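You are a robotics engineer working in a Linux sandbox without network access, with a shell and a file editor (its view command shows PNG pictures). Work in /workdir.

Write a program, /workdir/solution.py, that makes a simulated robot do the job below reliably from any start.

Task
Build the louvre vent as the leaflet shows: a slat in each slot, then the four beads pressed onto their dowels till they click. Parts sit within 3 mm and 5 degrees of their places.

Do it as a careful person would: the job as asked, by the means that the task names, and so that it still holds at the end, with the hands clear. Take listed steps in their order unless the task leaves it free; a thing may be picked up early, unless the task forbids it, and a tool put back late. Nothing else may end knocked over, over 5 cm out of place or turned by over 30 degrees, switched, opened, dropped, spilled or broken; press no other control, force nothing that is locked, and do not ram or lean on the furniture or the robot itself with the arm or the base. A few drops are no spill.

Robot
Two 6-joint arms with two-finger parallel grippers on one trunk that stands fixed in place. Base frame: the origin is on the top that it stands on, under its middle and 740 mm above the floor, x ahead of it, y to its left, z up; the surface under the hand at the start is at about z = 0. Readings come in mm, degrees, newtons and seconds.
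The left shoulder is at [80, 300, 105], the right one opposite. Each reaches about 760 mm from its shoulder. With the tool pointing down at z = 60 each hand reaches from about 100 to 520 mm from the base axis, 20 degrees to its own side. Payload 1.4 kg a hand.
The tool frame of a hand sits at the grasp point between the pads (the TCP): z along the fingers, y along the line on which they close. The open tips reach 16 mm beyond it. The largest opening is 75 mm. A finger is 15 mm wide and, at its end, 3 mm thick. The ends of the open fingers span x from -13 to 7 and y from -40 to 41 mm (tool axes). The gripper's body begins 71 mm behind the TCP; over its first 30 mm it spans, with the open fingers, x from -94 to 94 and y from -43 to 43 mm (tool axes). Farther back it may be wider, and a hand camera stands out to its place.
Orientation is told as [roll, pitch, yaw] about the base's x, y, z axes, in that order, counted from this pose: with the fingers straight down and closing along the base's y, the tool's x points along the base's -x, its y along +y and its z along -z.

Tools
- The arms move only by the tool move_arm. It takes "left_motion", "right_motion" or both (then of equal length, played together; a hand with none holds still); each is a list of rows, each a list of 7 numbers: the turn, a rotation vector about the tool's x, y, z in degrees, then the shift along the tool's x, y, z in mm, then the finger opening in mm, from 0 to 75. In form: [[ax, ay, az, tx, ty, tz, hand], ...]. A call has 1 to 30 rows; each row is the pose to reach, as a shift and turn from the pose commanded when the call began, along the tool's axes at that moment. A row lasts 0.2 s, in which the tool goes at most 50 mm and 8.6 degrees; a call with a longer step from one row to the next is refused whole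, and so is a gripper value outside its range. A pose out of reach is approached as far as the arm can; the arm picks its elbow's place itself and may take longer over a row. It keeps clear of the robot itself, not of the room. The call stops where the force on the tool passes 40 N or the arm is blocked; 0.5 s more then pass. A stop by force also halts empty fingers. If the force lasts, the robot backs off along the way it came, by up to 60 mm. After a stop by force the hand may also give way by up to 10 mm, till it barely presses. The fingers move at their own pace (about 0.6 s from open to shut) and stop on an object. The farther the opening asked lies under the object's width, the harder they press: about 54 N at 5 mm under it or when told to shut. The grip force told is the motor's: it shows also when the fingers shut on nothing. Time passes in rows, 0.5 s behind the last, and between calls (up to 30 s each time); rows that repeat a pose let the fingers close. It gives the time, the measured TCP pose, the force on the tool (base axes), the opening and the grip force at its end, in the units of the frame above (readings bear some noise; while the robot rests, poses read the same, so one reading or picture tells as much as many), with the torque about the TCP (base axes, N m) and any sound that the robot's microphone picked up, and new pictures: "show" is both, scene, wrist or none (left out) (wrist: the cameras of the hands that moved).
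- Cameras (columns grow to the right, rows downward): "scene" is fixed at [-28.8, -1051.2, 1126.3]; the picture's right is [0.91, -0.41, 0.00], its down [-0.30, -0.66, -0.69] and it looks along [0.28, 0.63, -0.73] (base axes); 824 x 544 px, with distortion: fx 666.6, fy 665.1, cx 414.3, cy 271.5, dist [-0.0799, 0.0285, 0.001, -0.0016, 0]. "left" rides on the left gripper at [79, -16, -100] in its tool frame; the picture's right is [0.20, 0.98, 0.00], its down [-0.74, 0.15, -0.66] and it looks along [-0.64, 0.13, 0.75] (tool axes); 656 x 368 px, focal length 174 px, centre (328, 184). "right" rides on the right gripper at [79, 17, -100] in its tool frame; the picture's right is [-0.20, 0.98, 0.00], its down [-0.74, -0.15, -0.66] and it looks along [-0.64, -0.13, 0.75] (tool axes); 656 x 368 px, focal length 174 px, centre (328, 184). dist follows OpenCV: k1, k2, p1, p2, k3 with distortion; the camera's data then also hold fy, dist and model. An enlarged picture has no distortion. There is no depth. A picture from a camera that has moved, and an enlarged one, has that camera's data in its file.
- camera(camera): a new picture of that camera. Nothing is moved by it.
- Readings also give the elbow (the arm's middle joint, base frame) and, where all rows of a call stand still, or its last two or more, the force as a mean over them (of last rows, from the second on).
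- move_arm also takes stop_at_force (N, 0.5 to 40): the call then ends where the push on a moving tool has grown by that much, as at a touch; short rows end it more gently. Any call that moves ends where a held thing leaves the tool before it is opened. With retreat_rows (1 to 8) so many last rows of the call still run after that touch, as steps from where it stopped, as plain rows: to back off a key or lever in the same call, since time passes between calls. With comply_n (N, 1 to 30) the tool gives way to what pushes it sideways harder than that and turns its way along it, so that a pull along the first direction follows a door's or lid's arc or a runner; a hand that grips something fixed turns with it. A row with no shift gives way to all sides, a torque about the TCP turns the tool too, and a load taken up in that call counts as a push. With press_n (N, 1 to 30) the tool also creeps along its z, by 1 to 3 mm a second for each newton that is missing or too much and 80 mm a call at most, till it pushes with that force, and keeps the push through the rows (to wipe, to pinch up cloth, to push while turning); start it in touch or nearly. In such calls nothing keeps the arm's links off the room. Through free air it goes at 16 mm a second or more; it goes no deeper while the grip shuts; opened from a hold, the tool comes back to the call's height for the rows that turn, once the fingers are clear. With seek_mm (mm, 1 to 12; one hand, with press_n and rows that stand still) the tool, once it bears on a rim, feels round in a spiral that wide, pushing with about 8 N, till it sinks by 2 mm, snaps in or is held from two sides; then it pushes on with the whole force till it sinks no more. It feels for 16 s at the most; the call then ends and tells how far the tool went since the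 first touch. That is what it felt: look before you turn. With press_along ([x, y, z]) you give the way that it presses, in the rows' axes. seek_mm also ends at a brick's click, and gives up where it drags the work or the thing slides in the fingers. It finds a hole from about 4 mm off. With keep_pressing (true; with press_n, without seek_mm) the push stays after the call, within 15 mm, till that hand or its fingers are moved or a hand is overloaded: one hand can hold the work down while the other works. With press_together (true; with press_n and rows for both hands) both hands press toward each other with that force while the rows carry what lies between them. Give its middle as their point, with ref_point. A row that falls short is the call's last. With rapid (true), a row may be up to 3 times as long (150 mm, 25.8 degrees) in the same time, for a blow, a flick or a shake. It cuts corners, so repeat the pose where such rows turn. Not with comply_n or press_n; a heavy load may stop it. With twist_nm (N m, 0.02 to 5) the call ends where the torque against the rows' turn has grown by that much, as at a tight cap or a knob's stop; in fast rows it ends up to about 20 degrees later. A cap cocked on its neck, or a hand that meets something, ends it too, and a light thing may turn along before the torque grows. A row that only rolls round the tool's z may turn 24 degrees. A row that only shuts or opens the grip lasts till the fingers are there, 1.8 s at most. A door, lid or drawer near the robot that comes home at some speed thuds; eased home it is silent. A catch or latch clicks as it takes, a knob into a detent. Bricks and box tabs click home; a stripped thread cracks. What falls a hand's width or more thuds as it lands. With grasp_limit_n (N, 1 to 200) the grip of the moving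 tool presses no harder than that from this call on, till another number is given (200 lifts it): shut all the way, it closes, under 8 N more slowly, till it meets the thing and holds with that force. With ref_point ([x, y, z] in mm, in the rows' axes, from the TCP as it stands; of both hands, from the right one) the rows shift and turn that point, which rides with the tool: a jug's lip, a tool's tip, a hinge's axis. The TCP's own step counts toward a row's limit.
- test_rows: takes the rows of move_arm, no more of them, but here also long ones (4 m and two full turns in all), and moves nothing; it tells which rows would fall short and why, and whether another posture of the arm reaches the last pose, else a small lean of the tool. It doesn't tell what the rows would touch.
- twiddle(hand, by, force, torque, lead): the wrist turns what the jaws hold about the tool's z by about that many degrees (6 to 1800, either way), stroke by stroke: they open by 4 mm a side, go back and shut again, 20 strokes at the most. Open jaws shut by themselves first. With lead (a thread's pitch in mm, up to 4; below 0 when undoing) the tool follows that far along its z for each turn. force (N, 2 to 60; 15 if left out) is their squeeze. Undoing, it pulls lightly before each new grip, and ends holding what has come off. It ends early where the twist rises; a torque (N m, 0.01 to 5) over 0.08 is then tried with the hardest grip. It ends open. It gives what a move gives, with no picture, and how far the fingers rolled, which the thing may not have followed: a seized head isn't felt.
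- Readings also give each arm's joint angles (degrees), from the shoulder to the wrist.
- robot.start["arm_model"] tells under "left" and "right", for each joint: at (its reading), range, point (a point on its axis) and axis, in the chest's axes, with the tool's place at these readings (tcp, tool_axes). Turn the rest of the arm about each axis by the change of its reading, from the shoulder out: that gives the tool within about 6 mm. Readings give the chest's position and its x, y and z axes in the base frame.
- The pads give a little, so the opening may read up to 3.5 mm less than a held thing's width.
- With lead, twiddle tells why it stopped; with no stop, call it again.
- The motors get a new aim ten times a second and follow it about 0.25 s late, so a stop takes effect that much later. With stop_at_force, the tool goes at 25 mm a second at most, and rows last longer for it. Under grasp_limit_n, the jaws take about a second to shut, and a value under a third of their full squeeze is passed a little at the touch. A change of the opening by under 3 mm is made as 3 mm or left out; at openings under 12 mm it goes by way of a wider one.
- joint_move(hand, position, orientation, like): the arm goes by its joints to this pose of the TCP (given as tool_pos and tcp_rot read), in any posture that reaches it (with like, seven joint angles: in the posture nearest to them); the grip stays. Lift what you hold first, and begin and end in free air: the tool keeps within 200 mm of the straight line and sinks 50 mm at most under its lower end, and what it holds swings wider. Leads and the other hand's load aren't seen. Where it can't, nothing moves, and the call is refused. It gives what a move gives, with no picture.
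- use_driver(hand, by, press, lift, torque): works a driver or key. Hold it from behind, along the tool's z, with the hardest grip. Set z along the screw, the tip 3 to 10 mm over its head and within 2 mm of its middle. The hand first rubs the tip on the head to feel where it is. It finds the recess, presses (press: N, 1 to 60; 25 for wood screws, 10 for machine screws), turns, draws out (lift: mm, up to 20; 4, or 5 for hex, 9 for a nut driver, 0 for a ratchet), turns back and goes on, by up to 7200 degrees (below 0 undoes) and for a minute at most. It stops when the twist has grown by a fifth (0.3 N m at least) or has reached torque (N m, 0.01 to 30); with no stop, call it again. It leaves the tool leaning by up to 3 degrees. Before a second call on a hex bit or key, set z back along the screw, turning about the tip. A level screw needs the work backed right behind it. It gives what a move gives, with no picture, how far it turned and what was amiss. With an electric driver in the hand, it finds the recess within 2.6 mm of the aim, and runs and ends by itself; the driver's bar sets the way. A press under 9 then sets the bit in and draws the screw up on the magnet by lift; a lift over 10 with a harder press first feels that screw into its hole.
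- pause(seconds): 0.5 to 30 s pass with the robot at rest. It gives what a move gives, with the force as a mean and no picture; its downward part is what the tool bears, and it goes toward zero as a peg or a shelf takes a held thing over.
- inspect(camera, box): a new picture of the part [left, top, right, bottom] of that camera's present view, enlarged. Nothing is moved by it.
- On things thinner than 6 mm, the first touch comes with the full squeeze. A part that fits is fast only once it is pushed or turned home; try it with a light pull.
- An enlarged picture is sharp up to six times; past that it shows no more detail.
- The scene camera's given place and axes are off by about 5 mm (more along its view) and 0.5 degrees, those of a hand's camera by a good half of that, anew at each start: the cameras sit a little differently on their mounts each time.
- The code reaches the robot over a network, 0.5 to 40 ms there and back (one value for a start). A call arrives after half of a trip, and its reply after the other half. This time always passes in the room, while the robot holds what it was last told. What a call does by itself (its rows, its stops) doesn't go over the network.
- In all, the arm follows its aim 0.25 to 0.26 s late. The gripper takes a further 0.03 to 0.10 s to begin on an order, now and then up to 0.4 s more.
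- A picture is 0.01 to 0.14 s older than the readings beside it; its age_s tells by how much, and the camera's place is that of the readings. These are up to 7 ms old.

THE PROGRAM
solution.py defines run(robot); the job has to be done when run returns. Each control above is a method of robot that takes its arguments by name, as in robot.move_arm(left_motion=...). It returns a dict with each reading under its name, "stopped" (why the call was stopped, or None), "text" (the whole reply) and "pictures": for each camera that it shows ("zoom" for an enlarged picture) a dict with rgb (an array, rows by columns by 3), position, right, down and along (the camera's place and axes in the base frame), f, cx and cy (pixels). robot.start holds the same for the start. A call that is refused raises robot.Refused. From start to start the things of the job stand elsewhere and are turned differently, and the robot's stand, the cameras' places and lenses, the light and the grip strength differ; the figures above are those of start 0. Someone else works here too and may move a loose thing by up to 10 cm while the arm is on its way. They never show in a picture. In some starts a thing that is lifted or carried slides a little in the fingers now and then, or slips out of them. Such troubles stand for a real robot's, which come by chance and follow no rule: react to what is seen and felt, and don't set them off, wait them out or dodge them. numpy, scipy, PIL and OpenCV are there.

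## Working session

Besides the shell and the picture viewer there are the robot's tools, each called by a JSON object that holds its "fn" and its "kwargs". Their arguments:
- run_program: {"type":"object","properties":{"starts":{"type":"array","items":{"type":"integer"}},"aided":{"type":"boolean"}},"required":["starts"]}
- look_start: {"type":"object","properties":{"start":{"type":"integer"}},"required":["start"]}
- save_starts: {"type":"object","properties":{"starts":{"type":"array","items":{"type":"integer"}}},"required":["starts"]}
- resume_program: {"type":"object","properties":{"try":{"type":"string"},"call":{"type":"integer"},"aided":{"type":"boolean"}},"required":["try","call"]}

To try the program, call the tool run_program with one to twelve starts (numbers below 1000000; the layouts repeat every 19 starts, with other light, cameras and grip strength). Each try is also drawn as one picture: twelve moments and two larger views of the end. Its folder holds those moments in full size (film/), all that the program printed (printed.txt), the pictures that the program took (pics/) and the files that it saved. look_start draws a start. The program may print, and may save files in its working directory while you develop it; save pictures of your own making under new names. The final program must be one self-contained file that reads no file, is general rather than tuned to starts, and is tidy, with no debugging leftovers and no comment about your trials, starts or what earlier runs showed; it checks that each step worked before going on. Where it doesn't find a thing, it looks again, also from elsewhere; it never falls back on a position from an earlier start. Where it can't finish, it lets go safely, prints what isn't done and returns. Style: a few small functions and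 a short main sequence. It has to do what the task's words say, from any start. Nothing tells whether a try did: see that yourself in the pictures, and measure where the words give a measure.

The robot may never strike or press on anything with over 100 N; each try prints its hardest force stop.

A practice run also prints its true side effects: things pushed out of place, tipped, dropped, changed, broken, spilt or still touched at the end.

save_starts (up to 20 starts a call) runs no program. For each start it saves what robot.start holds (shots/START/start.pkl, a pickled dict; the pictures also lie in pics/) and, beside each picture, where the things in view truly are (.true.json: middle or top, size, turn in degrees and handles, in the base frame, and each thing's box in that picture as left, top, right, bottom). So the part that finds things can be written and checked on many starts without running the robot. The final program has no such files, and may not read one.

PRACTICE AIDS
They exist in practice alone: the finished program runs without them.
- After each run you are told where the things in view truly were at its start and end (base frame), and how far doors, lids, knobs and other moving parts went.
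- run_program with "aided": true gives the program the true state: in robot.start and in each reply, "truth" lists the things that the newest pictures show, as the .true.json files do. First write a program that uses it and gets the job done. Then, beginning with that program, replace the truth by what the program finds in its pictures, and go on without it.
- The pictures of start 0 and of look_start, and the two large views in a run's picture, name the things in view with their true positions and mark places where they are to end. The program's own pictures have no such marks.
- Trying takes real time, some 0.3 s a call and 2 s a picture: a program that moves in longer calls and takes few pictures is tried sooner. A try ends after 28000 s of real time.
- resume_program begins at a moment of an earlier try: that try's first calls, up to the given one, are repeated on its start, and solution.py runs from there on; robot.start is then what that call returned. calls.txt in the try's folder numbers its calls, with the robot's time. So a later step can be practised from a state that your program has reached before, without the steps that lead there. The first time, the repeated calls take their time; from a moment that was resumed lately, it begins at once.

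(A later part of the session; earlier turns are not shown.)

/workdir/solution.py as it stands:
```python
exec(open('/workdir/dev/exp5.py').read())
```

```bash
cd /workdir/dev; cat p/g_bench.py p/h_skills.py p/i_main.py
```

```text
# ---------------------------------------------------------------- getting about and finding things

# Where a part belongs; at what height over that it meets the frame, and at what height it is let go.
Seat = collections.namedtuple("Seat", "shape pose entry release")
LYING = spread(8, 8, .3, .3, .3, 2)
LOOKOUTS = [(x, s * y) for x, y in ((280, 120), (480, 120), (280, 420), (480, 400), (250, 620)) for s in SIDES]


class Bench:
    """The arms and what is known of the things: those in place, those found elsewhere and those to be looked for."""

    def __init__(self, robot):
        self.robot, self.arms = robot, [Arm(robot, "left", 1), Arm(robot, "right", -1)]
        self.frame, self.fixed, self.loose, self.lost = None, [], [], []

    @property
    def things(self):
        return self.fixed + self.loose

    @property
    def clicks(self):
        return sum(arm.clicks for arm in self.arms)

    def other(self, arm):
        return self.arms[arm is self.arms[0]]

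    def around(self, arm, *skip):
        """All that may hide something from this arm's camera."""
        other = self.other(arm)
        return [t for t in self.things if t not in skip] + [Thing(hand_shape(round(other.opening)), other.tool())]

    def lose(self, thing):
        if thing in self.loose:
            self.loose.remove(thing)
            self.lost.append(thing)


def travel(bench, arm, goal, gap=None):
    """Goes to a posture or a tool pose through free air."""
    goal = arm.solve(goal) if goal.ndim > 1 else goal
    if abs(goal - arm.aim).max() > 2 and arm.play(plan_way(bench, arm, goal), gap)["stopped"]:
        raise Trouble(f"the {arm.side} arm was stopped on its way")


def park(bench, arm):
    travel(bench, arm, np.array([85 * arm.sign, -8, 105, 78, 0, 0]))


def look_at(bench, arm, point, turn=(0, 0, 0), distance=90):
    park(bench, bench.other(arm))
    travel(bench, arm, plan_look(bench, arm, point, turn, distance), 18)


def outlooks(bench):
    """Pictures of the bench from ever other sides, each with its camera's pose."""
    def scene():
        view = View(bench.robot.inspect(camera="scene", box=[0, 0, 824, 544])["pictures"]["zoom"])
        return view, view.camera
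    for arm in bench.arms:
        park(bench, arm)
    yield scene()
    for x, y in LOOKOUTS:
        arm = bench.arms[y < 0]
        look_at(bench, arm, (x, y, 0), (0, 0, 0), 190)
        yield scene()
        if bench.frame:
            yield arm.view(), arm.tool() @ arm.eye


def vacant(bench, shape, M):
    """Whether no known thing already stands there."""
    points = apply(M, shape.edges["at"][::4] * .8)[:, None]
    return (clearance(points, [s for t in bench.things for s in t.solids] + FIXTURES[1:]) < 0).mean() < .2


def sightings(bench, thing, view, camera):
    """Where in a picture the thing may be resting on the bench: for each place a score, a pose and its doubt."""
    hiders = placed(inv(camera), [s for t in bench.things for s in t.solids])
    yaws = np.degrees(np.arctan2(thing.pose[1, 0], thing.pose[0, 0])) + np.arange(-90, 90, 2.5)
    for pattern in thing.shape.patterns:
        own, rest = carried(inv(pattern.rest)), pattern.rest
        doubt = own @ spread(pattern.slack, pattern.slack, 2 + pattern.slack / 5, .4, .4, 1.5) @ own.T
        for M in [M for M in spots(view, camera, pattern, yaws) if vacant(bench, thing.shape, M @ rest)][:7]:
            score, x, _ = locate(view, thing.shape, inv(camera) @ M @ rest, doubt, hiders)
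            M = M @ untwist(inv(own) @ x * (1, 1, 0, 0, 0, 1)) @ rest
            yield score * view.shows(apply(inv(camera) @ M, thing.shape.edges["at"])).mean(), M, own @ LYING @ own.T


def survey(bench, clear=.85):
    """Looks for each lost thing in one picture after the other, till it shows clearly."""
    for thing, pictures in zip(list(bench.lost), itertools.tee(outlooks(bench), len(bench.lost))):
        best = (.55,)
        for tried, picture in enumerate(pictures):
            best = max([best, *sightings(bench, thing, *picture)], key=lambda sighting: sighting[0])
            if best[0] > clear - .012 * tried:
                break
        if best[1:]:
            thing.pose, thing.doubt = best[1:]
            bench.lost.remove(thing)
            bench.loose.append(thing)


def calibrate(bench, arm, frame):
    """Looks at the frame from several sides, so that the arm learns where it truly is, and which way the slots slant."""
    scores = []
    for turn in itertools.islice(itertools.cycle([(0, 0, 0), (30, 0, 0), (0, -15, -70 * arm.sign), (-20, -20, 30 * arm.sign)]), 8):
        look_at(bench, arm, apply(frame.pose, (0, 50 * arm.sign, FRAME_TOP)), turn)
        view, others = arm.view(), bench.around(arm, frame)
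        if not bench.frame:
            frame.pose = max(frame.pose @ about(EZ, [0, 180]), key=lambda M: copy.copy(arm).see(view, Thing(FRAME, M, frame.doubt), others))
        scores.append(arm.see(view, frame, others, least=.6))
        bench.frame = frame if any(scores) else bench.frame
        if np.count_nonzero(scores) == 3:
            return
    raise Trouble(f"the {arm.side} hand's camera doesn't make out the frame")


def get_bearings(bench):
    """Finds the frame and the leaflet, calibrates the arms and finds the parts."""
    for arm in bench.arms:
        arm.slide(along(EZ, 15) @ arm.tool(), gap=50)
        park(bench, arm)
        any(arm.find_fingers() for _ in range(2))
    frame = Thing(FRAME)
    bench.lost = [Thing(LEAFLET), frame]
    survey(bench, .72)
    if frame in bench.lost:
        raise Trouble("the frame is not to be seen")
    bench.fixed, bench.loose = bench.loose, []
    frame.doubt = 0 * LYING
    for arm in sorted(bench.arms, key=lambda arm: norm(arm.foot - frame.pose)):
        calibrate(bench, arm, frame)
    bench.lost = [Holder(5), Holder(4)] + [Thing(shape) for shape in (LONG_BEAD, LONG_BEAD, SHORT_BEAD, SHORT_BEAD)]
    survey(bench)


# ---------------------------------------------------------------- handling parts

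def sight(bench, arm, thing):
    if not arm.see(arm.view(), thing, bench.around(arm, thing)):
        raise Lost(thing, "is not where it was")


def inspect_load(bench, arm):
    if not any(arm.see_load(arm.view(), bench.around(arm, arm.load), slip) for slip in (3, 8)):
        raise Trouble(f"the {arm.load.shape.name} doesn't show in the hand")


def close_in(bench, arm, source, part, grip, back):
    """Comes at a part by sight of what it is in, and shuts the fingers on it; or else draws back."""
    def tool_at(distance):
        return along(back, distance) @ source.pose @ hold
    hold, gap = inv(source.pose) @ part.pose @ inv(grip), gap_for(part.shape, grip)
    arm.slide(tool_at(24), gap=gap)
    sight(bench, arm, source)
    arm.settle(tool_at(20))
    if not arm.slide(tool_at(0), 25, stop_at_force=20)["stopped"]:
        arm.settle(tool_at(0), 1.5)
        arm.fingers(0)
        if -4.5 < arm.opening - width_in(part.shape, grip) < 2.5:
            arm.load, arm.grip = part, grip
            return
        arm.fingers(max(gap, arm.opening + 8))
    arm.slide(tool_at(HOVER))
    raise Lost(source, "couldn't be gripped")


def let_go(arm, back):
    """Opens the fingers and draws them back."""
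    gap, arm.load = gap_for(arm.load.shape, arm.grip), None
    arm.fingers(gap)
    arm.slide(along(back, 35) @ arm.tool())


def take(bench, sources, seat):
    """Picks up a part for the seat, and gives the arm that holds it."""
    arm, source, part, grip = plan_pick(bench, bench.arms, sources, seat)
    park(bench, bench.other(arm))
    travel(bench, arm, along(EZ, HOVER + 15) @ part.pose @ inv(grip), gap_for(part.shape, grip))
    sight(bench, arm, source)
    arm, source, part, grip = plan_pick(bench, [arm], [source], seat)
    travel(bench, arm, along(EZ, HOVER) @ part.pose @ inv(grip))
    close_in(bench, arm, source, part, grip, EZ)
    if part is not source:
        source.give(part)
        bench.loose.append(part)
    arm.slide(along(EZ, HOVER + 8) @ arm.tool())
    inspect_load(bench, arm)
    return arm


def set_aside(bench, arm):
    """Lays the load down at a free place."""
    part, place = arm.load, plan_aside(bench, arm)
    travel(bench, arm, along(EZ, HOVER) @ place @ inv(arm.grip))
    arm.slide(place @ inv(arm.grip), 25, stop_at_force=15)
    let_go(arm, EZ)
    part.pose, part.doubt = place, spread(3, 3, 3, 1, 1, 1)


def hand_over(bench, giver, seat):
    """Passes the load to the other hand, and gives that arm."""
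    taker, part = bench.other(giver), giver.load
    meeting, grip = plan_meeting(bench, giver, seat)
    travel(bench, giver, meeting @ inv(giver.grip))
    inspect_load(bench, giver)
    travel(bench, taker, part.pose @ inv(grip) @ along(EZ, -HOVER - 10), gap_for(part.shape, grip))
    part.doubt = spread(4, 4, 4, 2, 2, 2)
    sight(bench, taker, part)
    close_in(bench, taker, part, part, grip, -(part.pose @ inv(grip))[:3, 2])
    let_go(giver, -giver.tool()[:3, 2])
    park(bench, giver)
    inspect_load(bench, taker)
    return taker


def misfit(seat, M):
    """How far the part's lower ends are beside their places, and how high each is."""
    ends = seat.shape.half * [(-.8, 0, -1), (.8, 0, -1)]
    off = apply(inv(seat.pose) @ M, ends) - ends
    return norm(off[:, :2], axis=1).max(), off[:, 2]


def gauge(bench, arm, seat, slip):
    """The load's misfit, from one picture of it and the frame."""
    view = arm.view()
    if not (arm.see_load(view, bench.around(arm, arm.load), slip) and arm.see(view, bench.frame, bench.around(arm, bench.frame))):
        return np.inf, np.full(2, np.inf)
    return misfit(seat, arm.load.pose)


def offer(bench, arm, seat):
    """Lines the load up with its seat by sight, and lowers it in; or else draws it back."""
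    def tool_at(height):
        return seat.pose @ along(EZ, height) @ inv(arm.grip)
    park(bench, bench.other(arm))
    travel(bench, arm, tool_at(seat.entry + 25))
    gauge(bench, arm, seat, 4)
    for above in 10, 4, 4, 4, 4, 4:
        arm.settle(tool_at(seat.entry + above))
        beside, heights = gauge(bench, arm, seat, 1.5)
        if above == 4 and beside < .8:
            break
    if beside < 1.5:
        arm.slide(tool_at(seat.release), 20, stop_at_force=15)
        beside, heights = gauge(bench, arm, seat, 2)
        if beside < 2.5 and heights.mean() < (seat.entry + seat.release) / 2 + 1:
            return
    arm.slide(tool_at(seat.entry + 25), 30)
    raise Trouble(f"the {seat.shape.name} didn't go in")


def sits(bench, arm, part, seat):
    """Looks at a part that was let go, and tells whether it is down in its seat."""
    look_at(bench, arm, seat.pose[:3, 3], (0, 0, 0), 75)
    view = arm.view()
    part.pose, part.doubt = seat.pose, spread(1.5, 1, 5, 2, 2, .7)
    arm.see(view, bench.frame, bench.around(arm, bench.frame))
    if not arm.see(view, part, bench.around(arm, part)):
        raise Lost(part, "is not in its seat")
    beside, heights = misfit(seat, part.pose)
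    return beside < 3.5 and heights.max() < 4.5


def press(bench, spot, force):
    """Pushes on a spot with the shut fingertips."""
    arm, tool = plan_press(bench, spot)
    up = spot[:3, 2]
    park(bench, bench.other(arm))
    travel(bench, arm, along(up, 35) @ tool, 0)
    arm.see(arm.view(), bench.frame, bench.around(arm, bench.frame))
    arm.settle(along(up, 12) @ tool)
    arm.slide(along(up, -force) @ tool, 10, stop_at_force=force)
    arm.slide(along(up, 35) @ tool)


# ---------------------------------------------------------------- the job

def seats_in(frame):
    """All places to be filled, in the leaflet's order."""
    slots = [frame @ pose((0, y, FRAME_TOP), (SLANT, 0, 0)) @ along(EZ, -24.4) for y in SLOT_YS]
    return ([Seat(SLAT, M, 42.4, 10) for M in slots]
            + [Seat(LONG_BEAD, frame @ pose((s * 76.5, 0, 46), (0, 0, 90)), 10, 4) for s in (1, -1)]
            + [Seat(SHORT_BEAD, frame @ pose((0, s * 177, 46)), 10, 4) for s in SIDES])


def clear_frame(bench):
    """Takes out what lies loose in the frame's opening."""
    for part in list(bench.loose):
        if part.shape in (LONG_BEAD, SHORT_BEAD) and (abs(apply(inv(bench.frame.pose), part.pose[:3, 3])) < (65, 165, 30)).all():
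            set_aside(bench, take(bench, [part], Seat(part.shape, along(EZ, 60) @ part.pose, 0, 0)))


def regrip(bench, arm, seat):
    """Passes the load from hand to hand till one holds it so that it can go into the seat, and gives that arm."""
    for _ in range(4):
        costs = placing(bench, arm, seat.shape, arm.grip[None], seat)[0]
        if np.isfinite(costs.min()):
            arm.grip = arm.grip @ seat.shape.alike[costs.argmin()]
            return arm
        arm = hand_over(bench, arm, seat)
    raise Trouble(f"no hand gets a fit grip on the {seat.shape.name}")


def fit(bench, seat):
    """One attempt at filling a seat, from wherever the last one left off."""
    arm = next((arm for arm in bench.arms if arm.load), None)
    if not arm:
        survey(bench)
        clear_frame(bench)
        arm = take(bench, [t for t in bench.loose if any(part.shape is seat.shape for part in t.parts())], seat)
    arm = regrip(bench, arm, seat)
    part, clicks = arm.load, bench.clicks
    offer(bench, arm, seat)
    let_go(arm, seat.pose[:3, 2])
    if not sits(bench, arm, part, seat):
        raise Trouble(f"the {seat.shape.name} is not down in its seat")
    for force in (25, 32, 38) * (seat.shape is not SLAT):
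        if bench.clicks == clicks:
            press(bench, seat.pose @ along(EZ, 6), force)
    if seat.shape is not SLAT and bench.clicks == clicks:
        raise Trouble(f"the {seat.shape.name} doesn't click home")
    part.pose = seat.pose
    bench.loose.remove(part)
    bench.fixed.append(part)


def fill(bench, seat, attempts=7):
    for attempt in range(attempts):
        try:
            return fit(bench, seat)
        except Trouble as trouble:
            if attempt == attempts - 1:
                raise
            print("Trying again:", trouble)
            if isinstance(trouble, Lost) and not any(arm.load is trouble.thing for arm in bench.arms):
                bench.lose(trouble.thing)


def run(robot):
    bench = Bench(robot)
    get_bearings(bench)
    for seat in seats_in(bench.frame.pose):
        fill(bench, seat)
    for arm in bench.arms:
        park(bench, arm)
```

```bash
cd /workdir/dev; cat ed.py dbg.py hook.py show.py exp4.py; echo ------; cat exp5.py; cat truth.py; ls /workdir/runs; ls /workdir/runs/014_start2 | head
```

```text
def sub(f,a,b,n=1):
    f='/workdir/dev/p/'+[g for g in __import__('os').listdir('/workdir/dev/p') if g.startswith(f)][0]
    s=open(f).read(); assert a in s,(f,a[:60]); open(f,'w').write(s.replace(a,b,n))
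def cut(f,a,b,new):
    """replace from the start of a up to the start of b (or the end)"""
    f='/workdir/dev/p/'+[g for g in __import__('os').listdir('/workdir/dev/p') if g.startswith(f)][0]
    s=open(f).read(); i=s.index(a); j=s.index(b,i+1) if b else len(s); open(f,'w').write(s[:i]+new+s[j:])
import sys,pickle,time,glob,os
sys.path.insert(0,'/workdir/dev')
import cv2,numpy as np
np.set_printoptions(precision=2,suppress=True,linewidth=170)
def source(upto='z'): return ''.join(open(f).read() for f in sorted(glob.glob('/workdir/dev/p/*.py')) if os.path.basename(f)[0]<=upto)
def build(upto='z'):
    import types; m=types.ModuleType('sol'); src=source(upto); fn=f'/tmp/sol_{os.getpid()}.py'; open(fn,'w').write(src); exec(compile(src,fn,'exec'),m.__dict__); return m
def load(f): return pickle.load(open(f,'rb'))
def mont(ims,cols,out,size=None):
    if size: ims=[cv2.resize(i,size,interpolation=cv2.INTER_AREA) for i in ims]
    h=max(i.shape[0] for i in ims); w=max(i.shape[1] for i in ims)
    rows=(len(ims)+cols-1)//cols; M=np.zeros((rows*h,cols*w,3),np.uint8)
    for k,i in enumerate(ims): M[k//cols*h:k//cols*h+i.shape[0],k%cols*w:k%cols*w+i.shape[1]]=i
    cv2.imwrite(out if '/' in out else '/workdir/v/'+out,M[...,::-1])
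def draw(S,view,items,hiders=(),k=1,gamma=.75,text=None,r=10):
    im=cv2.resize((255*(view.rgb/255)**gamma).astype('u1'),None,fx=k,fy=k,interpolation=cv2.INTER_CUBIC)
    for (shape,M),col in zip(items,[(255,0,255),(0,255,255),(255,255,0),(0,0,255)]*5):
        for u in S.visible(view,shape,M,list(hiders))[1]: cv2.circle(im,(int(u[0]*k*16-8),int(u[1]*k*16-8)),r,col,-1,cv2.LINE_AA,4)
    if text: cv2.putText(im,text,(4,im.shape[0]-6),0,.5,(255,255,0),1,cv2.LINE_AA)
    return im
from dbg import *
import traceback
def hook(S,robot,keep=True):
    """Logs everything to log.txt; keeps each fit in ov/."""
    os.makedirs('ov',exist_ok=True); st=dict(n=0,calls=0,t0=time.time(),pic=0,depth=0); loc=S.locate; V=S.View.__init__; f=open('log.txt','w')
    def log(*a): print(f"c{st['calls']}",' '*st['depth'],*a,file=f,flush=True)
    S.log=log
    def vinit(s,p):
        V(s,p); st['pic']+=1; s.id=st['pic']
        if keep: pickle.dump({k:(cv2.imencode('.png',v)[1] if k=='rgb' else v) for k,v in p.items()},open(f"ov/p{s.id}.pkl",'wb'))
    S.View.__init__=vinit
    def locate(view,shape,M,doubt,hiders):
        s,x,c=out=loc(view,shape,M,doubt,hiders); st['n']+=1; who=sys._getframe(1).f_code.co_name
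        if who!='sightings' or s>.7: log(f"L{st['n']} p{view.id} {who} {shape.name} {s:.2f}",' '.join(f'{v:.1f}' for v in x),*(['@',np.round((view.camera@M)[:2,3])] if who=='sightings' else []))
        if keep and (who!='sightings' or s>.7): pickle.dump((view.id,shape.name,getattr(shape,'patterns',None) and [tuple(p) for p in shape.patterns],shape.edges if shape.name in('hand','holder') else None,shape.solids,M,doubt,list(hiders),out),open(f"ov/{st['n']}.pkl",'wb'))
        return out
    S.locate=locate
    def desc(a):
        if isinstance(a,S.Arm): return a.side
        if isinstance(a,S.Thing): return f'{a.shape.name}@{np.round(a.pose[:3,3]).astype(int).tolist()}'
        if isinstance(a,S.Seat): return f'seat {a.shape.name}@{np.round(a.pose[:3,3]).astype(int).tolist()}'
        if isinstance(a,np.ndarray) and a.shape==(4,4): return str(np.round(S.twist(a)).astype(int).tolist())
        if isinstance(a,np.ndarray) and a.size<8: return str(np.round(a,1).tolist())
        if isinstance(a,tuple): return ' '.join(map(desc,a))
        if isinstance(a,(float,np.floating)): return f'{a:.2f}'
        if isinstance(a,(bool,np.bool_,int,str)): return str(a)
        return ''
    def wrap(name,res):
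        fn=getattr(S,name,None)
        if not fn: return
        def g(*a,**k):
            if not res: log('>',name,*filter(None,map(desc,a)),f't{time.time()-st["t0"]:.0f}'); st['depth']+=1
            try: r=fn(*a,**k)
            except S.Trouble as e:
                if not getattr(e,'told',0): log('!! TROUBLE',name,e); e.told=1
                raise
            finally:
                if not res: st['depth']-=1
            if res: log('=',name,desc(r),*([desc(a[1])] if name=='search' else []))
            return r
        setattr(S,name,g)
    for n in 'take hand_over offer calibrate survey press fill recover set_aside clear_frame sits hunt'.split(): wrap(n,False)
    for n in 'plan_pick plan_meeting misfit'.split(): wrap(n,True)
    class R:
        start=robot.start; Refused=robot.Refused
        def __getattr__(s,k):
            fn=getattr(robot,k)
            def g(**kw):
                r=fn(**kw); st['calls']+=1; st['last']=r
                if r.get('stopped'): log('STOP',r['stopped'][:110])
                for l in r['text'].split('\n'):
                    if any(w in l.lower() for w in('short','reach','hear')): log('TXT',l[:200])
                if k=='move_arm':
                    side='left' if 'left_motion' in kw else 'right'; F=np.array(r[side+'_wrist_force'])
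                    if np.linalg.norm(F)>18: log('F',side,F)
                return r
            return g
    return R(),st
from dbg import *
S=build('c')
def view(run,i):
    p=load(glob.glob(f'/workdir/runs/{run}*/ov/p{i}.pkl')[0]); return S.View({**p,'rgb':cv2.imdecode(p['rgb'],1)})
def get(run,n):
    i,nm,pat,edges,solids,M,doubt,hid,out=load(glob.glob(f'/workdir/runs/{run}*/ov/{n}.pkl')[0])
    if edges is None: sh=getattr(S,nm.upper().replace(' ','_'))
    else: sh=S.Shape(nm); sh.edges,sh.solids=edges,solids
    return view(run,i),sh,M,doubt,hid,out
if __name__=='__main__':
    ims=[]; k=float(os.environ.get('K',1)); crop=eval(os.environ.get('C','None'))
    for n in sys.argv[2:]:
        if n[0]=='p': im=draw(S,view(sys.argv[1],n[1:]),[],k=k); s=0
        else:
            its=[get(sys.argv[1],m) for m in n.split('+')]; v,sh,M,doubt,hid,(s,x,c)=its[0]
            im=draw(S,v,[],k=k)
            for (v,sh,M,doubt,hid,(s,x,c)),col in zip(its,[(255,0,255),(0,255,255),(255,255,0)]):
                for u in S.visible(v,sh,M@S.untwist(x*(not os.environ.get('P'))),hid)[1]: cv2.circle(im,(int(u[0]*k*16-8),int(u[1]*k*16-8)),8 if k==1 else 12,col,-1,cv2.LINE_AA,4)
        if crop: im=np.ascontiguousarray(im[int(crop[1]*k):int(crop[3]*k),int(crop[0]*k):int(crop[2]*k)])
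        cv2.putText(im,f'{n} {s:.2f}',(4,im.shape[0]-6),0,.5,(255,255,0),1,cv2.LINE_AA); ims.append(im)
    mont(ims,max(1,min(len(ims),1700//ims[0].shape[1])),'a.png')
import os; os.environ['OMP_NUM_THREADS']='1'
import sys; sys.path.insert(0,'/workdir/dev')
from hook import *
cv2.setNumThreads(1)
S=build()
def run(robot):
    R,st=hook(S,robot); S.print=lambda *a:S.log('PRINT',*a)
    gb=S.get_bearings
    def g(b): gb(b); S.log('FOUND',[(t.shape.name,np.round(S.twist(t.pose)[[0,1,5]]).astype(int).tolist()) for t in b.things],[t.shape.name for t in b.lost])
    S.get_bearings=g
    try: S.run(R)
    except Exception as e:
        if not isinstance(e,S.Trouble): S.log(traceback.format_exc()[-900:])
        print('FAIL',e)
    print(st['calls'],round(time.time()-st['t0']))
------
import os; os.environ['OMP_NUM_THREADS']='1'
import sys; sys.path.insert(0,'/workdir/dev')
from hook import *
S=build(); globals().update({k:v for k,v in S.__dict__.items() if not k.startswith('__')})
def run(robot):
    b=Bench(robot); S.Holder=lambda n:Thing(SLAT); sv=S.survey; S.survey=lambda b,*a:sv(b,*a) if a else None
    get_bearings(b); b.lost=[]; F=b.frame; out=[]; seats=seats_in(F.pose); rng=np.random.default_rng(1); f=open('log.txt','w')
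    for k in (0,2,4,6,8,9,10,11,12):
        seat=seats[k]; seat=seat._replace(pose=seat.pose@along(EZ,20)); G,c0=grips_of(seat.shape)
        cs=[placing(b,a,seat.shape,G,seat)+c0[:,None] for a in b.arms]; i,g,al=np.unravel_index(np.argmin(cs),np.shape(cs)); a=b.arms[i]; grip=G[g]@seat.shape.alike[al]
        park(b,b.other(a)); T=lambda h:seat.pose@along(EZ,seat.entry+h)@inv(grip); ends=seat.shape.half*[(-.8,0,-1),(.8,0,-1)]
        def off():
            o=apply(inv(seat.pose)@a.tool()@grip,ends)-ends; return np.array([o[0,0],o[0,1],o[1,1]])
        def look():
            o=off(); a.see(a.view(),F,[]); return np.r_[o,off()]
        for mode in 'BC':
            travel(b,a,along(EZ,60)@pose(rng.normal(size=3)*(15,15,0))@T(25),5); travel(b,a,T(25)); rec=[look()]
            for h in(12,4):
                a.slide(T(h),20) if mode=='B' else a.settle(T(h)); rec.append(look())
            a.slide(T(-3),20); rec.append(look()); out.append((k,a.side,mode,np.array(rec))); print(k,a.side,mode,*[r.round(1) for r in rec[1:]],file=f,flush=True)
    pickle.dump(out,open('o.pkl','wb'))
import json,numpy as np
FR={0:(330,-150),1:(235,-150),2:(285,0),3:(340,150),4:(285,-100),5:(335,-250),6:(335,250),7:(335,-50),8:(335,-50),9:(335,-50),10:(325,-50),11:(335,-100),12:(285,-200),13:(285,-100),14:(335,-50),15:(335,-70),16:(285,-50),17:(325,-50),18:(285,-100)}
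def things(i):
    th={}
    for c in ['scene','left','right']:
        for t in json.load(open(f'/workdir/shots/{i%19}/pics/000_{c}.true.json'))['things']: th[(t['name'],tuple(t['centre']))]=t
    out={}
    for t in th.values():
        n=t['name']; x,y,z=t['centre']; yaw=t['yaw']+(0 if n=='long bead' else 90)
        if n=='slat holder': n='holder%d'%(5 if t['size'][0]>180 else 4)
        if n=='leaflet': x-=96*np.cos(np.radians(yaw)); y-=96*np.sin(np.radians(yaw))
        out.setdefault(n,[]).append((x,y,yaw))
    out['frame']=[(*FR[i%19],0)]
    out.setdefault('leaflet',[(FR[i%19][0]+236,FR[i%19][1],0)])
    return out
002_start2
003_start2
004_start2
004_start9
005_start2
006_start2
007_start2
008_start2
009_start0
009_start1
009_start2
009_start3
009_start4
009_start5
009_start6
009_start7
009_start8
009_start9
010_start0
010_start2
011_start0
011_start2
012_start0
013_start0
014_start0
014_start2
014_start3
014_start6
015_start2
016_start2
016_start21
016_start6
017_start0
017_start6
017_start7
calls.txt
film
film.png
log.txt
ov
pics
printed.txt
solution.py
```

View /workdir/start0/pics/000_scene.png

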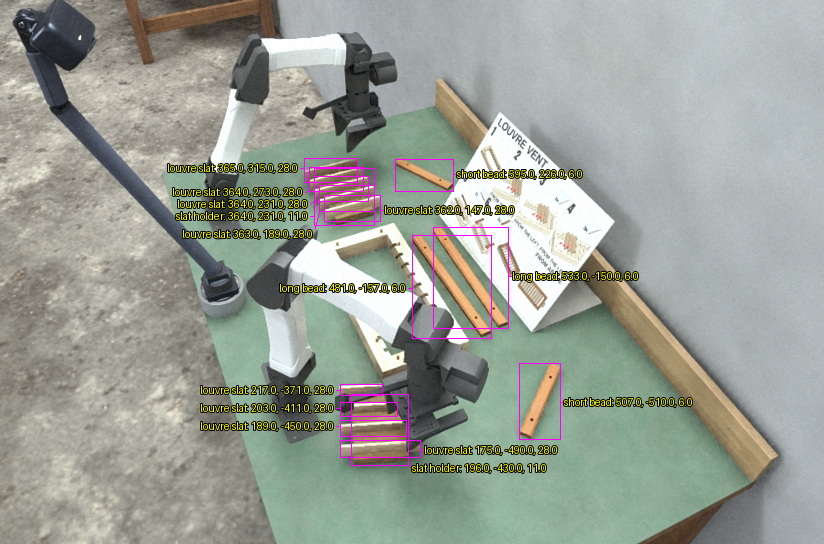

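```bash
cd /workdir/runs/014_start3; grep -vE 'sightings' log.txt | awk '{n=substr($1,2)+0; if(n>=240) print}' | cut -c1-170 | head -90
```

```text
c241    L582 p78 see_load slat 0.90 -1.1 0.3 1.5 0.7 0.5 -0.1
c241   > offer right seat slat@[352, 125, 20] t564
c243    L583 p79 see_load slat 0.79 -0.1 -0.1 -1.3 -0.3 -1.0 -0.0
c243    L584 p79 see frame 0.92 -1.4 1.6 0.3 0.1 0.1 0.1
c243    = misfit 5.85 [66.0, 68.8]
c245    L585 p80 see_load slat 0.81 0.1 -0.0 0.1 0.0 -0.0 0.0
c245    L586 p80 see frame 0.89 1.3 -0.8 0.5 0.0 -0.1 -0.1
c245    = misfit 1.23 [50.6, 50.3]
c249    L587 p81 see_load slat 0.81 0.2 -0.0 0.0 -0.0 -0.0 -0.1
c249    L588 p81 see frame 0.91 -1.0 1.0 0.4 0.1 0.0 0.1
c249    = misfit 3.91 [45.1, 44.6]
c252    L589 p82 see_load slat 0.76 0.0 -0.0 -0.1 -0.0 -0.1 -0.0
c252    L590 p82 see frame 0.88 1.5 -1.3 -0.4 -0.1 -0.1 -0.2
c252    = misfit 1.56 [46.6, 46.7]
c256    L591 p83 see_load slat 0.78 0.1 0.0 0.1 0.0 0.1 -0.0
c256    L592 p83 see frame 0.90 -1.2 0.7 0.1 0.0 0.1 0.1
c256    = misfit 2.43 [45.3, 44.8]
c260    L593 p84 see_load slat 0.81 0.2 -0.0 -0.0 -0.0 -0.5 -0.0
c260    L594 p84 see frame 0.90 -0.0 0.1 -0.2 0.0 -0.0 0.0
c260    = misfit 3.00 [46.8, 48.0]
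c262    L595 p85 see_load slat 0.76 -0.2 0.0 0.0 0.0 0.3 -0.0
c262    L596 p85 see frame 0.90 0.2 0.1 0.2 0.0 -0.0 -0.0
c262    = misfit 1.66 [45.4, 44.9]
c263    !! TROUBLE offer the slat didn't go in
c263   PRINT Trying again: the slat didn't go in
c263   > offer right seat slat@[352, 125, 20] t614
c264    L597 p86 see_load slat 0.78 -0.1 -0.0 -0.1 -0.0 -0.6 0.0
c264    L598 p86 see frame 0.92 1.8 -1.3 0.6 -0.0 -0.1 -0.2
c264    = misfit 1.41 [67.1, 68.5]
c268    L599 p87 see_load slat 0.76 -0.9 -0.0 0.0 0.0 0.2 -0.0
c268    L600 p87 see frame 0.90 -0.3 0.3 -0.2 0.0 0.1 -0.0
c268    = misfit 2.20 [52.8, 52.3]
c270    L601 p88 see_load slat 0.78 -0.8 0.0 -0.1 -0.0 0.7 -0.1
c270    L602 p88 see frame 0.91 -1.5 0.7 -0.6 -0.0 0.1 0.2
c270    = misfit 0.91 [47.6, 46.4]
c274    L603 p89 see_load slat 0.75 -0.9 0.0 -0.2 -0.0 0.4 -0.0
c274    L604 p89 see frame 0.91 -0.2 0.3 0.3 0.1 -0.0 0.1
c274    = misfit 0.72 [47.3, 46.2]
c276    L605 p90 see_load slat 0.83 -0.1 0.0 0.6 0.1 0.3 0.0
c276    L606 p90 see frame 0.88 -0.5 0.5 -0.5 0.0 0.0 -0.0
c276    = misfit 2.87 [11.6, 10.8]
c277    !! TROUBLE offer the slat didn't go in
c277   PRINT Trying again: the slat didn't go in
c277   > offer right seat slat@[352, 125, 20] t644
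c278    L607 p91 see_load slat 0.72 -1.0 -0.0 -1.3 -0.1 -0.2 -0.0
c278    L608 p91 see frame 0.91 2.2 -1.4 1.0 0.0 -0.2 -0.2
c278    = misfit 0.89 [64.5, 64.6]
c282    L609 p92 see_load slat 0.77 3.9 -0.0 0.2 0.0 -1.6 0.1
c282    L610 p92 see frame 0.92 0.2 0.0 -1.0 -0.1 0.1 -0.1
c282    = misfit 9.64 [53.2, 57.9]
c285    L611 p93 see_load slat 0.80 -1.4 0.0 0.1 0.1 0.6 -0.0
c285    L612 p93 see frame 0.89 -2.0 1.4 0.9 0.1 0.1 0.2
c285    = misfit 3.16 [47.1, 46.0]
c287    L613 p94 see_load slat 0.80 1.6 -0.0 0.1 -0.0 -0.7 0.0
c287    L614 p94 see frame 0.90 0.5 -0.6 0.2 -0.0 -0.0 -0.0
c287    = misfit 0.76 [45.4, 46.7]
c289    L615 p95 see_load slat 0.84 -0.2 0.0 0.6 0.1 0.4 0.0
c289    L616 p95 see frame 0.89 -1.3 1.0 -0.3 0.0 0.0 0.1
c289    = misfit 0.31 [11.8, 11.9]
c291   > sits right slat@[352, 118, 30] seat slat@[352, 125, 20] t677
c293    L617 p96 see frame 0.88 -0.5 0.5 0.0 0.0 0.0 0.1
c293    L618 p96 see slat 0.87 -0.0 0.2 1.2 2.1 0.2 0.0
c293    = misfit 0.87 [1.4, 1.0]
c293  > fill seat slat@[352, 159, 20] t680
c293   > survey t680
c293   > clear_frame t680
c293   > take seat slat@[352, 159, 20] t680
c293    = plan_pick right holder@[265, -231, 0] slat@[269, -315, 28] [0, 0, 21, 0, 180, 0]
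c295    L619 p97 see holder 0.53 -0.6 -0.9 -0.4 -0.1 0.2 -0.2
c295    = plan_pick right holder@[265, -232, 0] slat@[269, -315, 28] [0, 0, 21, 0, 180, 0]
c298    L620 p98 see holder 0.56 -0.1 -0.1 -0.1 0.0 0.0 -0.1
c305    !! TROUBLE take the holder couldn't be gripped
c305   PRINT Trying again: the holder couldn't be gripped
c305   > survey t696
c348   > clear_frame t837
c348   > take seat slat@[352, 159, 20] t837
c348    = plan_pick left holder@[224, 505, 0] slat@[213, 487, 28] [2, 0, 20, 0, -150, 0]
c351    L887 p118 see holder 0.83 -2.4 -1.0 0.8 0.7 0.5 0.1
c351    = plan_pick left holder@[223, 505, 0] slat@[212, 486, 28] [2, 0, 20, 0, -150, 0]
c354    L888 p119 see holder 0.82 -1.2 0.4 -0.0 0.2 0.0 0.1
c361    L889 p120 see_load slat 0.85 -0.5 -0.3 -0.9 -0.4 0.2 -0.0
c361   > offer left seat slat@[352, 159, 20] t859
c364    L890 p121 see_load slat 0.85 -1.1 0.1 0.1 0.2 1.2 0.2
c364    L891 p121 see frame 0.81 -1.6 1.0 -0.4 0.1 0.6 0.2
c364    = misfit 4.79 [71.4, 69.3]
c367    L892 p122 see_load slat 0.85 -0.2 0.1 0.2 0.1 0.0 0.1
c367    L893 p122 see frame 0.81 0.0 0.7 0.3 -0.0 0.2 0.1
c367    = misfit 1.96 [53.8, 54.3]
c371    L894 p123 see_load slat 0.84 0.0 0.0 -0.0 0.0 -0.1 0.1
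c371    L895 p123 see frame 0.82 -0.2 -0.9 -0.3 -0.1 0.0 -0.1
```

View /workdir/runs/014_start3/film.png

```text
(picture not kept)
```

```bash
cd /workdir/runs/014_start3; grep -E 'sightings|FOUND|search' log.txt | head -40 | cut -c1-250; grep -c . solution.py; grep -vE 'sightings' log.txt | awk '{n=substr($1,2)+0; if(n>=371) print}' | cut -c1-170 | head -60
```

```text
c7   L6 p5 sightings leaflet 0.90 155.4 100.2 11.2 -0.0 -0.1 0.2 @ [416.  57.]
c56   L102 p21 sightings holder 0.73 0.0 -1.0 1.7 -0.2 0.0 0.5 @ [ 247. -177.]
c56   L103 p21 sightings holder 0.78 2.2 -0.9 1.8 -0.1 0.0 0.5 @ [ 246. -219.]
c56   L110 p21 sightings holder 0.78 -3.7 -3.9 1.8 -0.1 0.0 3.0 @ [ 252. -216.]
c56   L113 p21 sightings holder 0.74 -5.4 8.1 1.4 -0.3 0.0 0.5 @ [ 253. -186.]
c62   L130 p23 sightings holder 0.93 -5.2 4.8 -1.7 -0.5 -0.3 -0.0 @ [197. 467.]
c67   L228 p23 sightings holder 0.92 0.2 4.5 -1.5 -0.3 -0.2 0.0 @ [182. 452.]
c67   L229 p23 sightings holder 0.80 -3.8 3.4 -0.3 -0.7 -0.2 0.1 @ [206. 485.]
c81   L340 p31 sightings holder 0.88 -3.2 -0.6 2.9 0.5 0.1 -0.0 @ [208. 490.]
c81   L341 p31 sightings holder 0.93 -0.4 0.5 2.6 0.3 0.1 -0.0 @ [184. 453.]
c81   L342 p31 sightings holder 0.71 -3.3 -0.1 3.0 0.3 0.1 0.0 @ [228. 526.]
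c81   L343 p31 sightings holder 0.76 -0.2 0.0 2.4 0.1 0.1 -0.0 @ [164. 417.]
c81   L348 p31 sightings holder 0.88 -1.0 7.2 3.3 0.3 0.1 -0.1 @ [202. 484.]
c81   L352 p31 sightings holder 0.93 -1.8 9.7 2.8 0.2 0.1 -2.5 @ [181. 444.]
c81   L354 p19 sightings long bead 0.82 -0.1 1.8 1.3 -0.0 -0.0 0.0 @ [533. -33.]
c81   L375 p22 sightings long bead 0.83 0.0 1.8 1.2 -0.0 -0.0 0.0 @ [533. -33.]
c81   L410 p23 sightings long bead 0.81 -1.7 0.4 -1.0 -0.0 0.0 0.8 @ [327. 148.]
c81   L424 p20 sightings short bead 0.82 0.1 -1.5 0.7 0.0 0.0 0.3 @ [ 458. -135.]
c81   L483 p25 sightings short bead 0.79 -1.8 0.5 -4.3 -0.0 0.2 -0.5 @ [479. 441.]
c81   L499 p27 sightings short bead 0.72 0.0 -1.7 -1.2 -0.0 0.0 -0.1 @ [450. 212.]
c81   L502 p27 sightings short bead 0.75 0.4 2.0 -1.5 -0.0 0.1 1.5 @ [451. 116.]
c81   L503 p27 sightings short bead 0.73 -0.1 2.2 -1.4 -0.0 0.1 1.5 @ [450. 134.]
c81  FOUND [('leaflet', [576, 150, -2]), ('frame', [352, 156, 0]), ('holder', [265, -232, 3]), ('holder', [224, 505, -30]), ('long bead', [535, -33, -87]), ('long bead', [347, 152, -74]), ('short bead', [460, -135, 75]), ('short bead', [478, 430, 79]
c336    L790 p111 sightings holder 0.83 -2.8 1.4 1.1 -0.0 -0.0 -0.4 @ [200. 468.]
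c336    L796 p111 sightings holder 0.81 -1.8 5.2 1.6 -0.1 -0.0 -0.4 @ [197. 464.]
c422    L977 p143 sightings slat 0.80 -3.5 -1.3 -0.9 0.1 0.0 -0.1 @ [ 262. -204.]
c422    L979 p143 sightings slat 0.87 -3.8 -0.9 -3.3 0.0 -1.6 -0.2 @ [ 259. -162.]
1
c371    L894 p123 see_load slat 0.84 0.0 0.0 -0.0 0.0 -0.1 0.1
c371    L895 p123 see frame 0.82 -0.2 -0.9 -0.3 -0.1 0.0 -0.1
c371    = misfit 1.45 [48.1, 48.6]
c373    L896 p124 see_load slat 0.79 0.1 0.1 0.1 0.2 0.0 0.0
c373    L897 p124 see frame 0.76 -0.2 -0.0 0.1 -0.0 0.0 -0.0
c373    = misfit 1.13 [46.4, 46.1]
c375    L898 p125 see_load slat 0.81 0.1 0.1 0.0 0.1 -0.2 0.0
c375    L899 p125 see frame 0.68 0.6 0.7 0.2 0.0 -0.0 0.1
c375    = misfit 0.42 [46.2, 46.4]
c376    STOP stopped in row 10 (left hand): the force on the tool changed by as much as was asked; the commanded pose now l
c377    L900 p126 see_load slat 0.49 -0.1 -0.1 -0.6 -0.0 -0.3 0.0
c377    L901 p126 see frame 0.76 -0.3 1.0 -0.2 -0.1 0.0 0.3
c377    = misfit 3.09 [14.6, 17.6]
c378    !! TROUBLE offer the slat didn't go in
c378   PRINT Trying again: the slat didn't go in
c378   > offer left seat slat@[352, 159, 20] t901
c379    L902 p127 see_load slat 0.56 4.6 -0.1 -2.8 0.0 -5.3 0.5
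c379    L903 p127 see frame 0.80 -1.1 -0.4 -0.3 0.0 0.2 -0.2
c379    = misfit 8.34 [59.8, 69.5]
c383    L904 p128 see_load slat 0.61 0.0 0.1 0.1 0.1 -0.0 0.1
c383    L905 p128 see frame 0.73 0.6 1.4 -0.0 0.1 0.1 0.2
c383    = misfit 0.51 [54.1, 53.9]
c385    L906 p129 see_load slat 0.58 0.1 0.1 0.1 0.2 -0.1 0.2
c385    L907 p129 see frame 0.76 -0.2 -0.1 0.2 -0.0 0.0 -0.0
c385    = misfit 1.11 [45.4, 45.9]
c388    L908 p130 see_load slat 0.64 0.0 0.1 0.2 0.1 -0.0 0.1
c388    L909 p130 see frame 0.75 -0.1 0.0 -0.0 0.0 0.0 -0.0
c388    = misfit 0.27 [45.7, 45.8]
c390    L910 p131 see_load slat 0.45 0.1 0.0 0.0 0.1 -0.2 0.1
c390    L911 p131 see frame 0.68 -0.3 1.0 -0.6 -0.0 0.1 0.3
c390    = misfit 2.12 [13.1, 15.4]
c392   > sits left slat@[353, 151, 32] seat slat@[352, 159, 20] t934
c394    L912 p132 see frame 0.83 -0.5 -1.2 -1.7 -0.2 0.1 0.0
c394    L913 p132 see slat 0.23 -0.0 -0.0 -0.2 -0.1 0.1 0.0
c394    !! TROUBLE sits the slat is not in its seat
c394   PRINT Trying again: the slat is not in its seat
c394   > survey t938
c430   > clear_frame t1019
c430   > take seat slat@[352, 159, 20] t1019
c430    = plan_pick left holder@[222, 505, 0] slat@[233, 523, 28] [2, 0, 20, 0, -150, 0]
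c433    L1010 p148 see holder 0.95 1.6 3.3 -0.4 -0.1 -0.1 -0.2
c433    = plan_pick left holder@[224, 507, 0] slat@[235, 525, 28] [2, 0, 20, 0, -150, 0]
c436    L1011 p149 see holder 0.87 -1.0 1.0 -0.5 0.0 0.1 0.2
c444    L1012 p150 see_load slat 0.75 0.0 -0.1 0.1 -0.2 0.5 -0.0
c444   > offer left seat slat@[352, 159, 20] t1037
c447    L1013 p151 see_load slat 0.74 -0.5 -0.1 -0.3 -0.1 0.8 0.1
c447    L1014 p151 see frame 0.76 -0.5 -0.7 0.1 -0.1 0.1 -0.1
c447    = misfit 3.41 [66.6, 65.3]
c451    L1015 p152 see_load slat 0.76 -0.3 0.0 0.1 0.0 0.1 0.1
c451    L1016 p152 see frame 0.73 0.6 0.8 0.4 0.1 0.0 0.1
c451    = misfit 1.93 [50.7, 49.7]
c453    L1017 p153 see_load slat 0.71 -0.2 0.0 0.1 0.0 0.1 0.1
c453    L1018 p153 see frame 0.73 0.1 0.5 -0.2 0.0 0.1 0.1
c453    = misfit 0.99 [47.5, 47.6]
c455    L1019 p154 see_load slat 0.73 -0.2 0.0 0.1 -0.1 0.0 0.1
c455    L1020 p154 see frame 0.65 -0.0 0.1 0.0 0.0 0.0 0.0
c455    = misfit 0.54 [46.7, 46.6]
c456    STOP stopped in row 10 (left hand): the force on the tool changed by as much as was asked; the commanded pose now l
c457    L1021 p155 see_load slat 0.44 1.0 -0.0 -0.7 0.1 -1.1 0.3
c457    L1022 p155 see frame 0.65 -0.3 0.9 -0.2 0.1 0.1 0.1
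```

```bash
cd /workdir/dev; python3 show.py 014_start3 898+899 900+901 910+911 912+913; grep -n -A3 -E '^(376|456)' ../runs/014_start3/calls.txt | cut -c1-400 | head
```

```text
376:376 980.5 s move_arm
377-377 980.5 s inspect
378-378 983.2 s move_arm
379-379 983.2 s inspect
--
456:456 1184.5 s move_arm
457-457 1184.5 s inspect
458-458 1186.9 s move_arm
459-459 1186.9 s inspect
```

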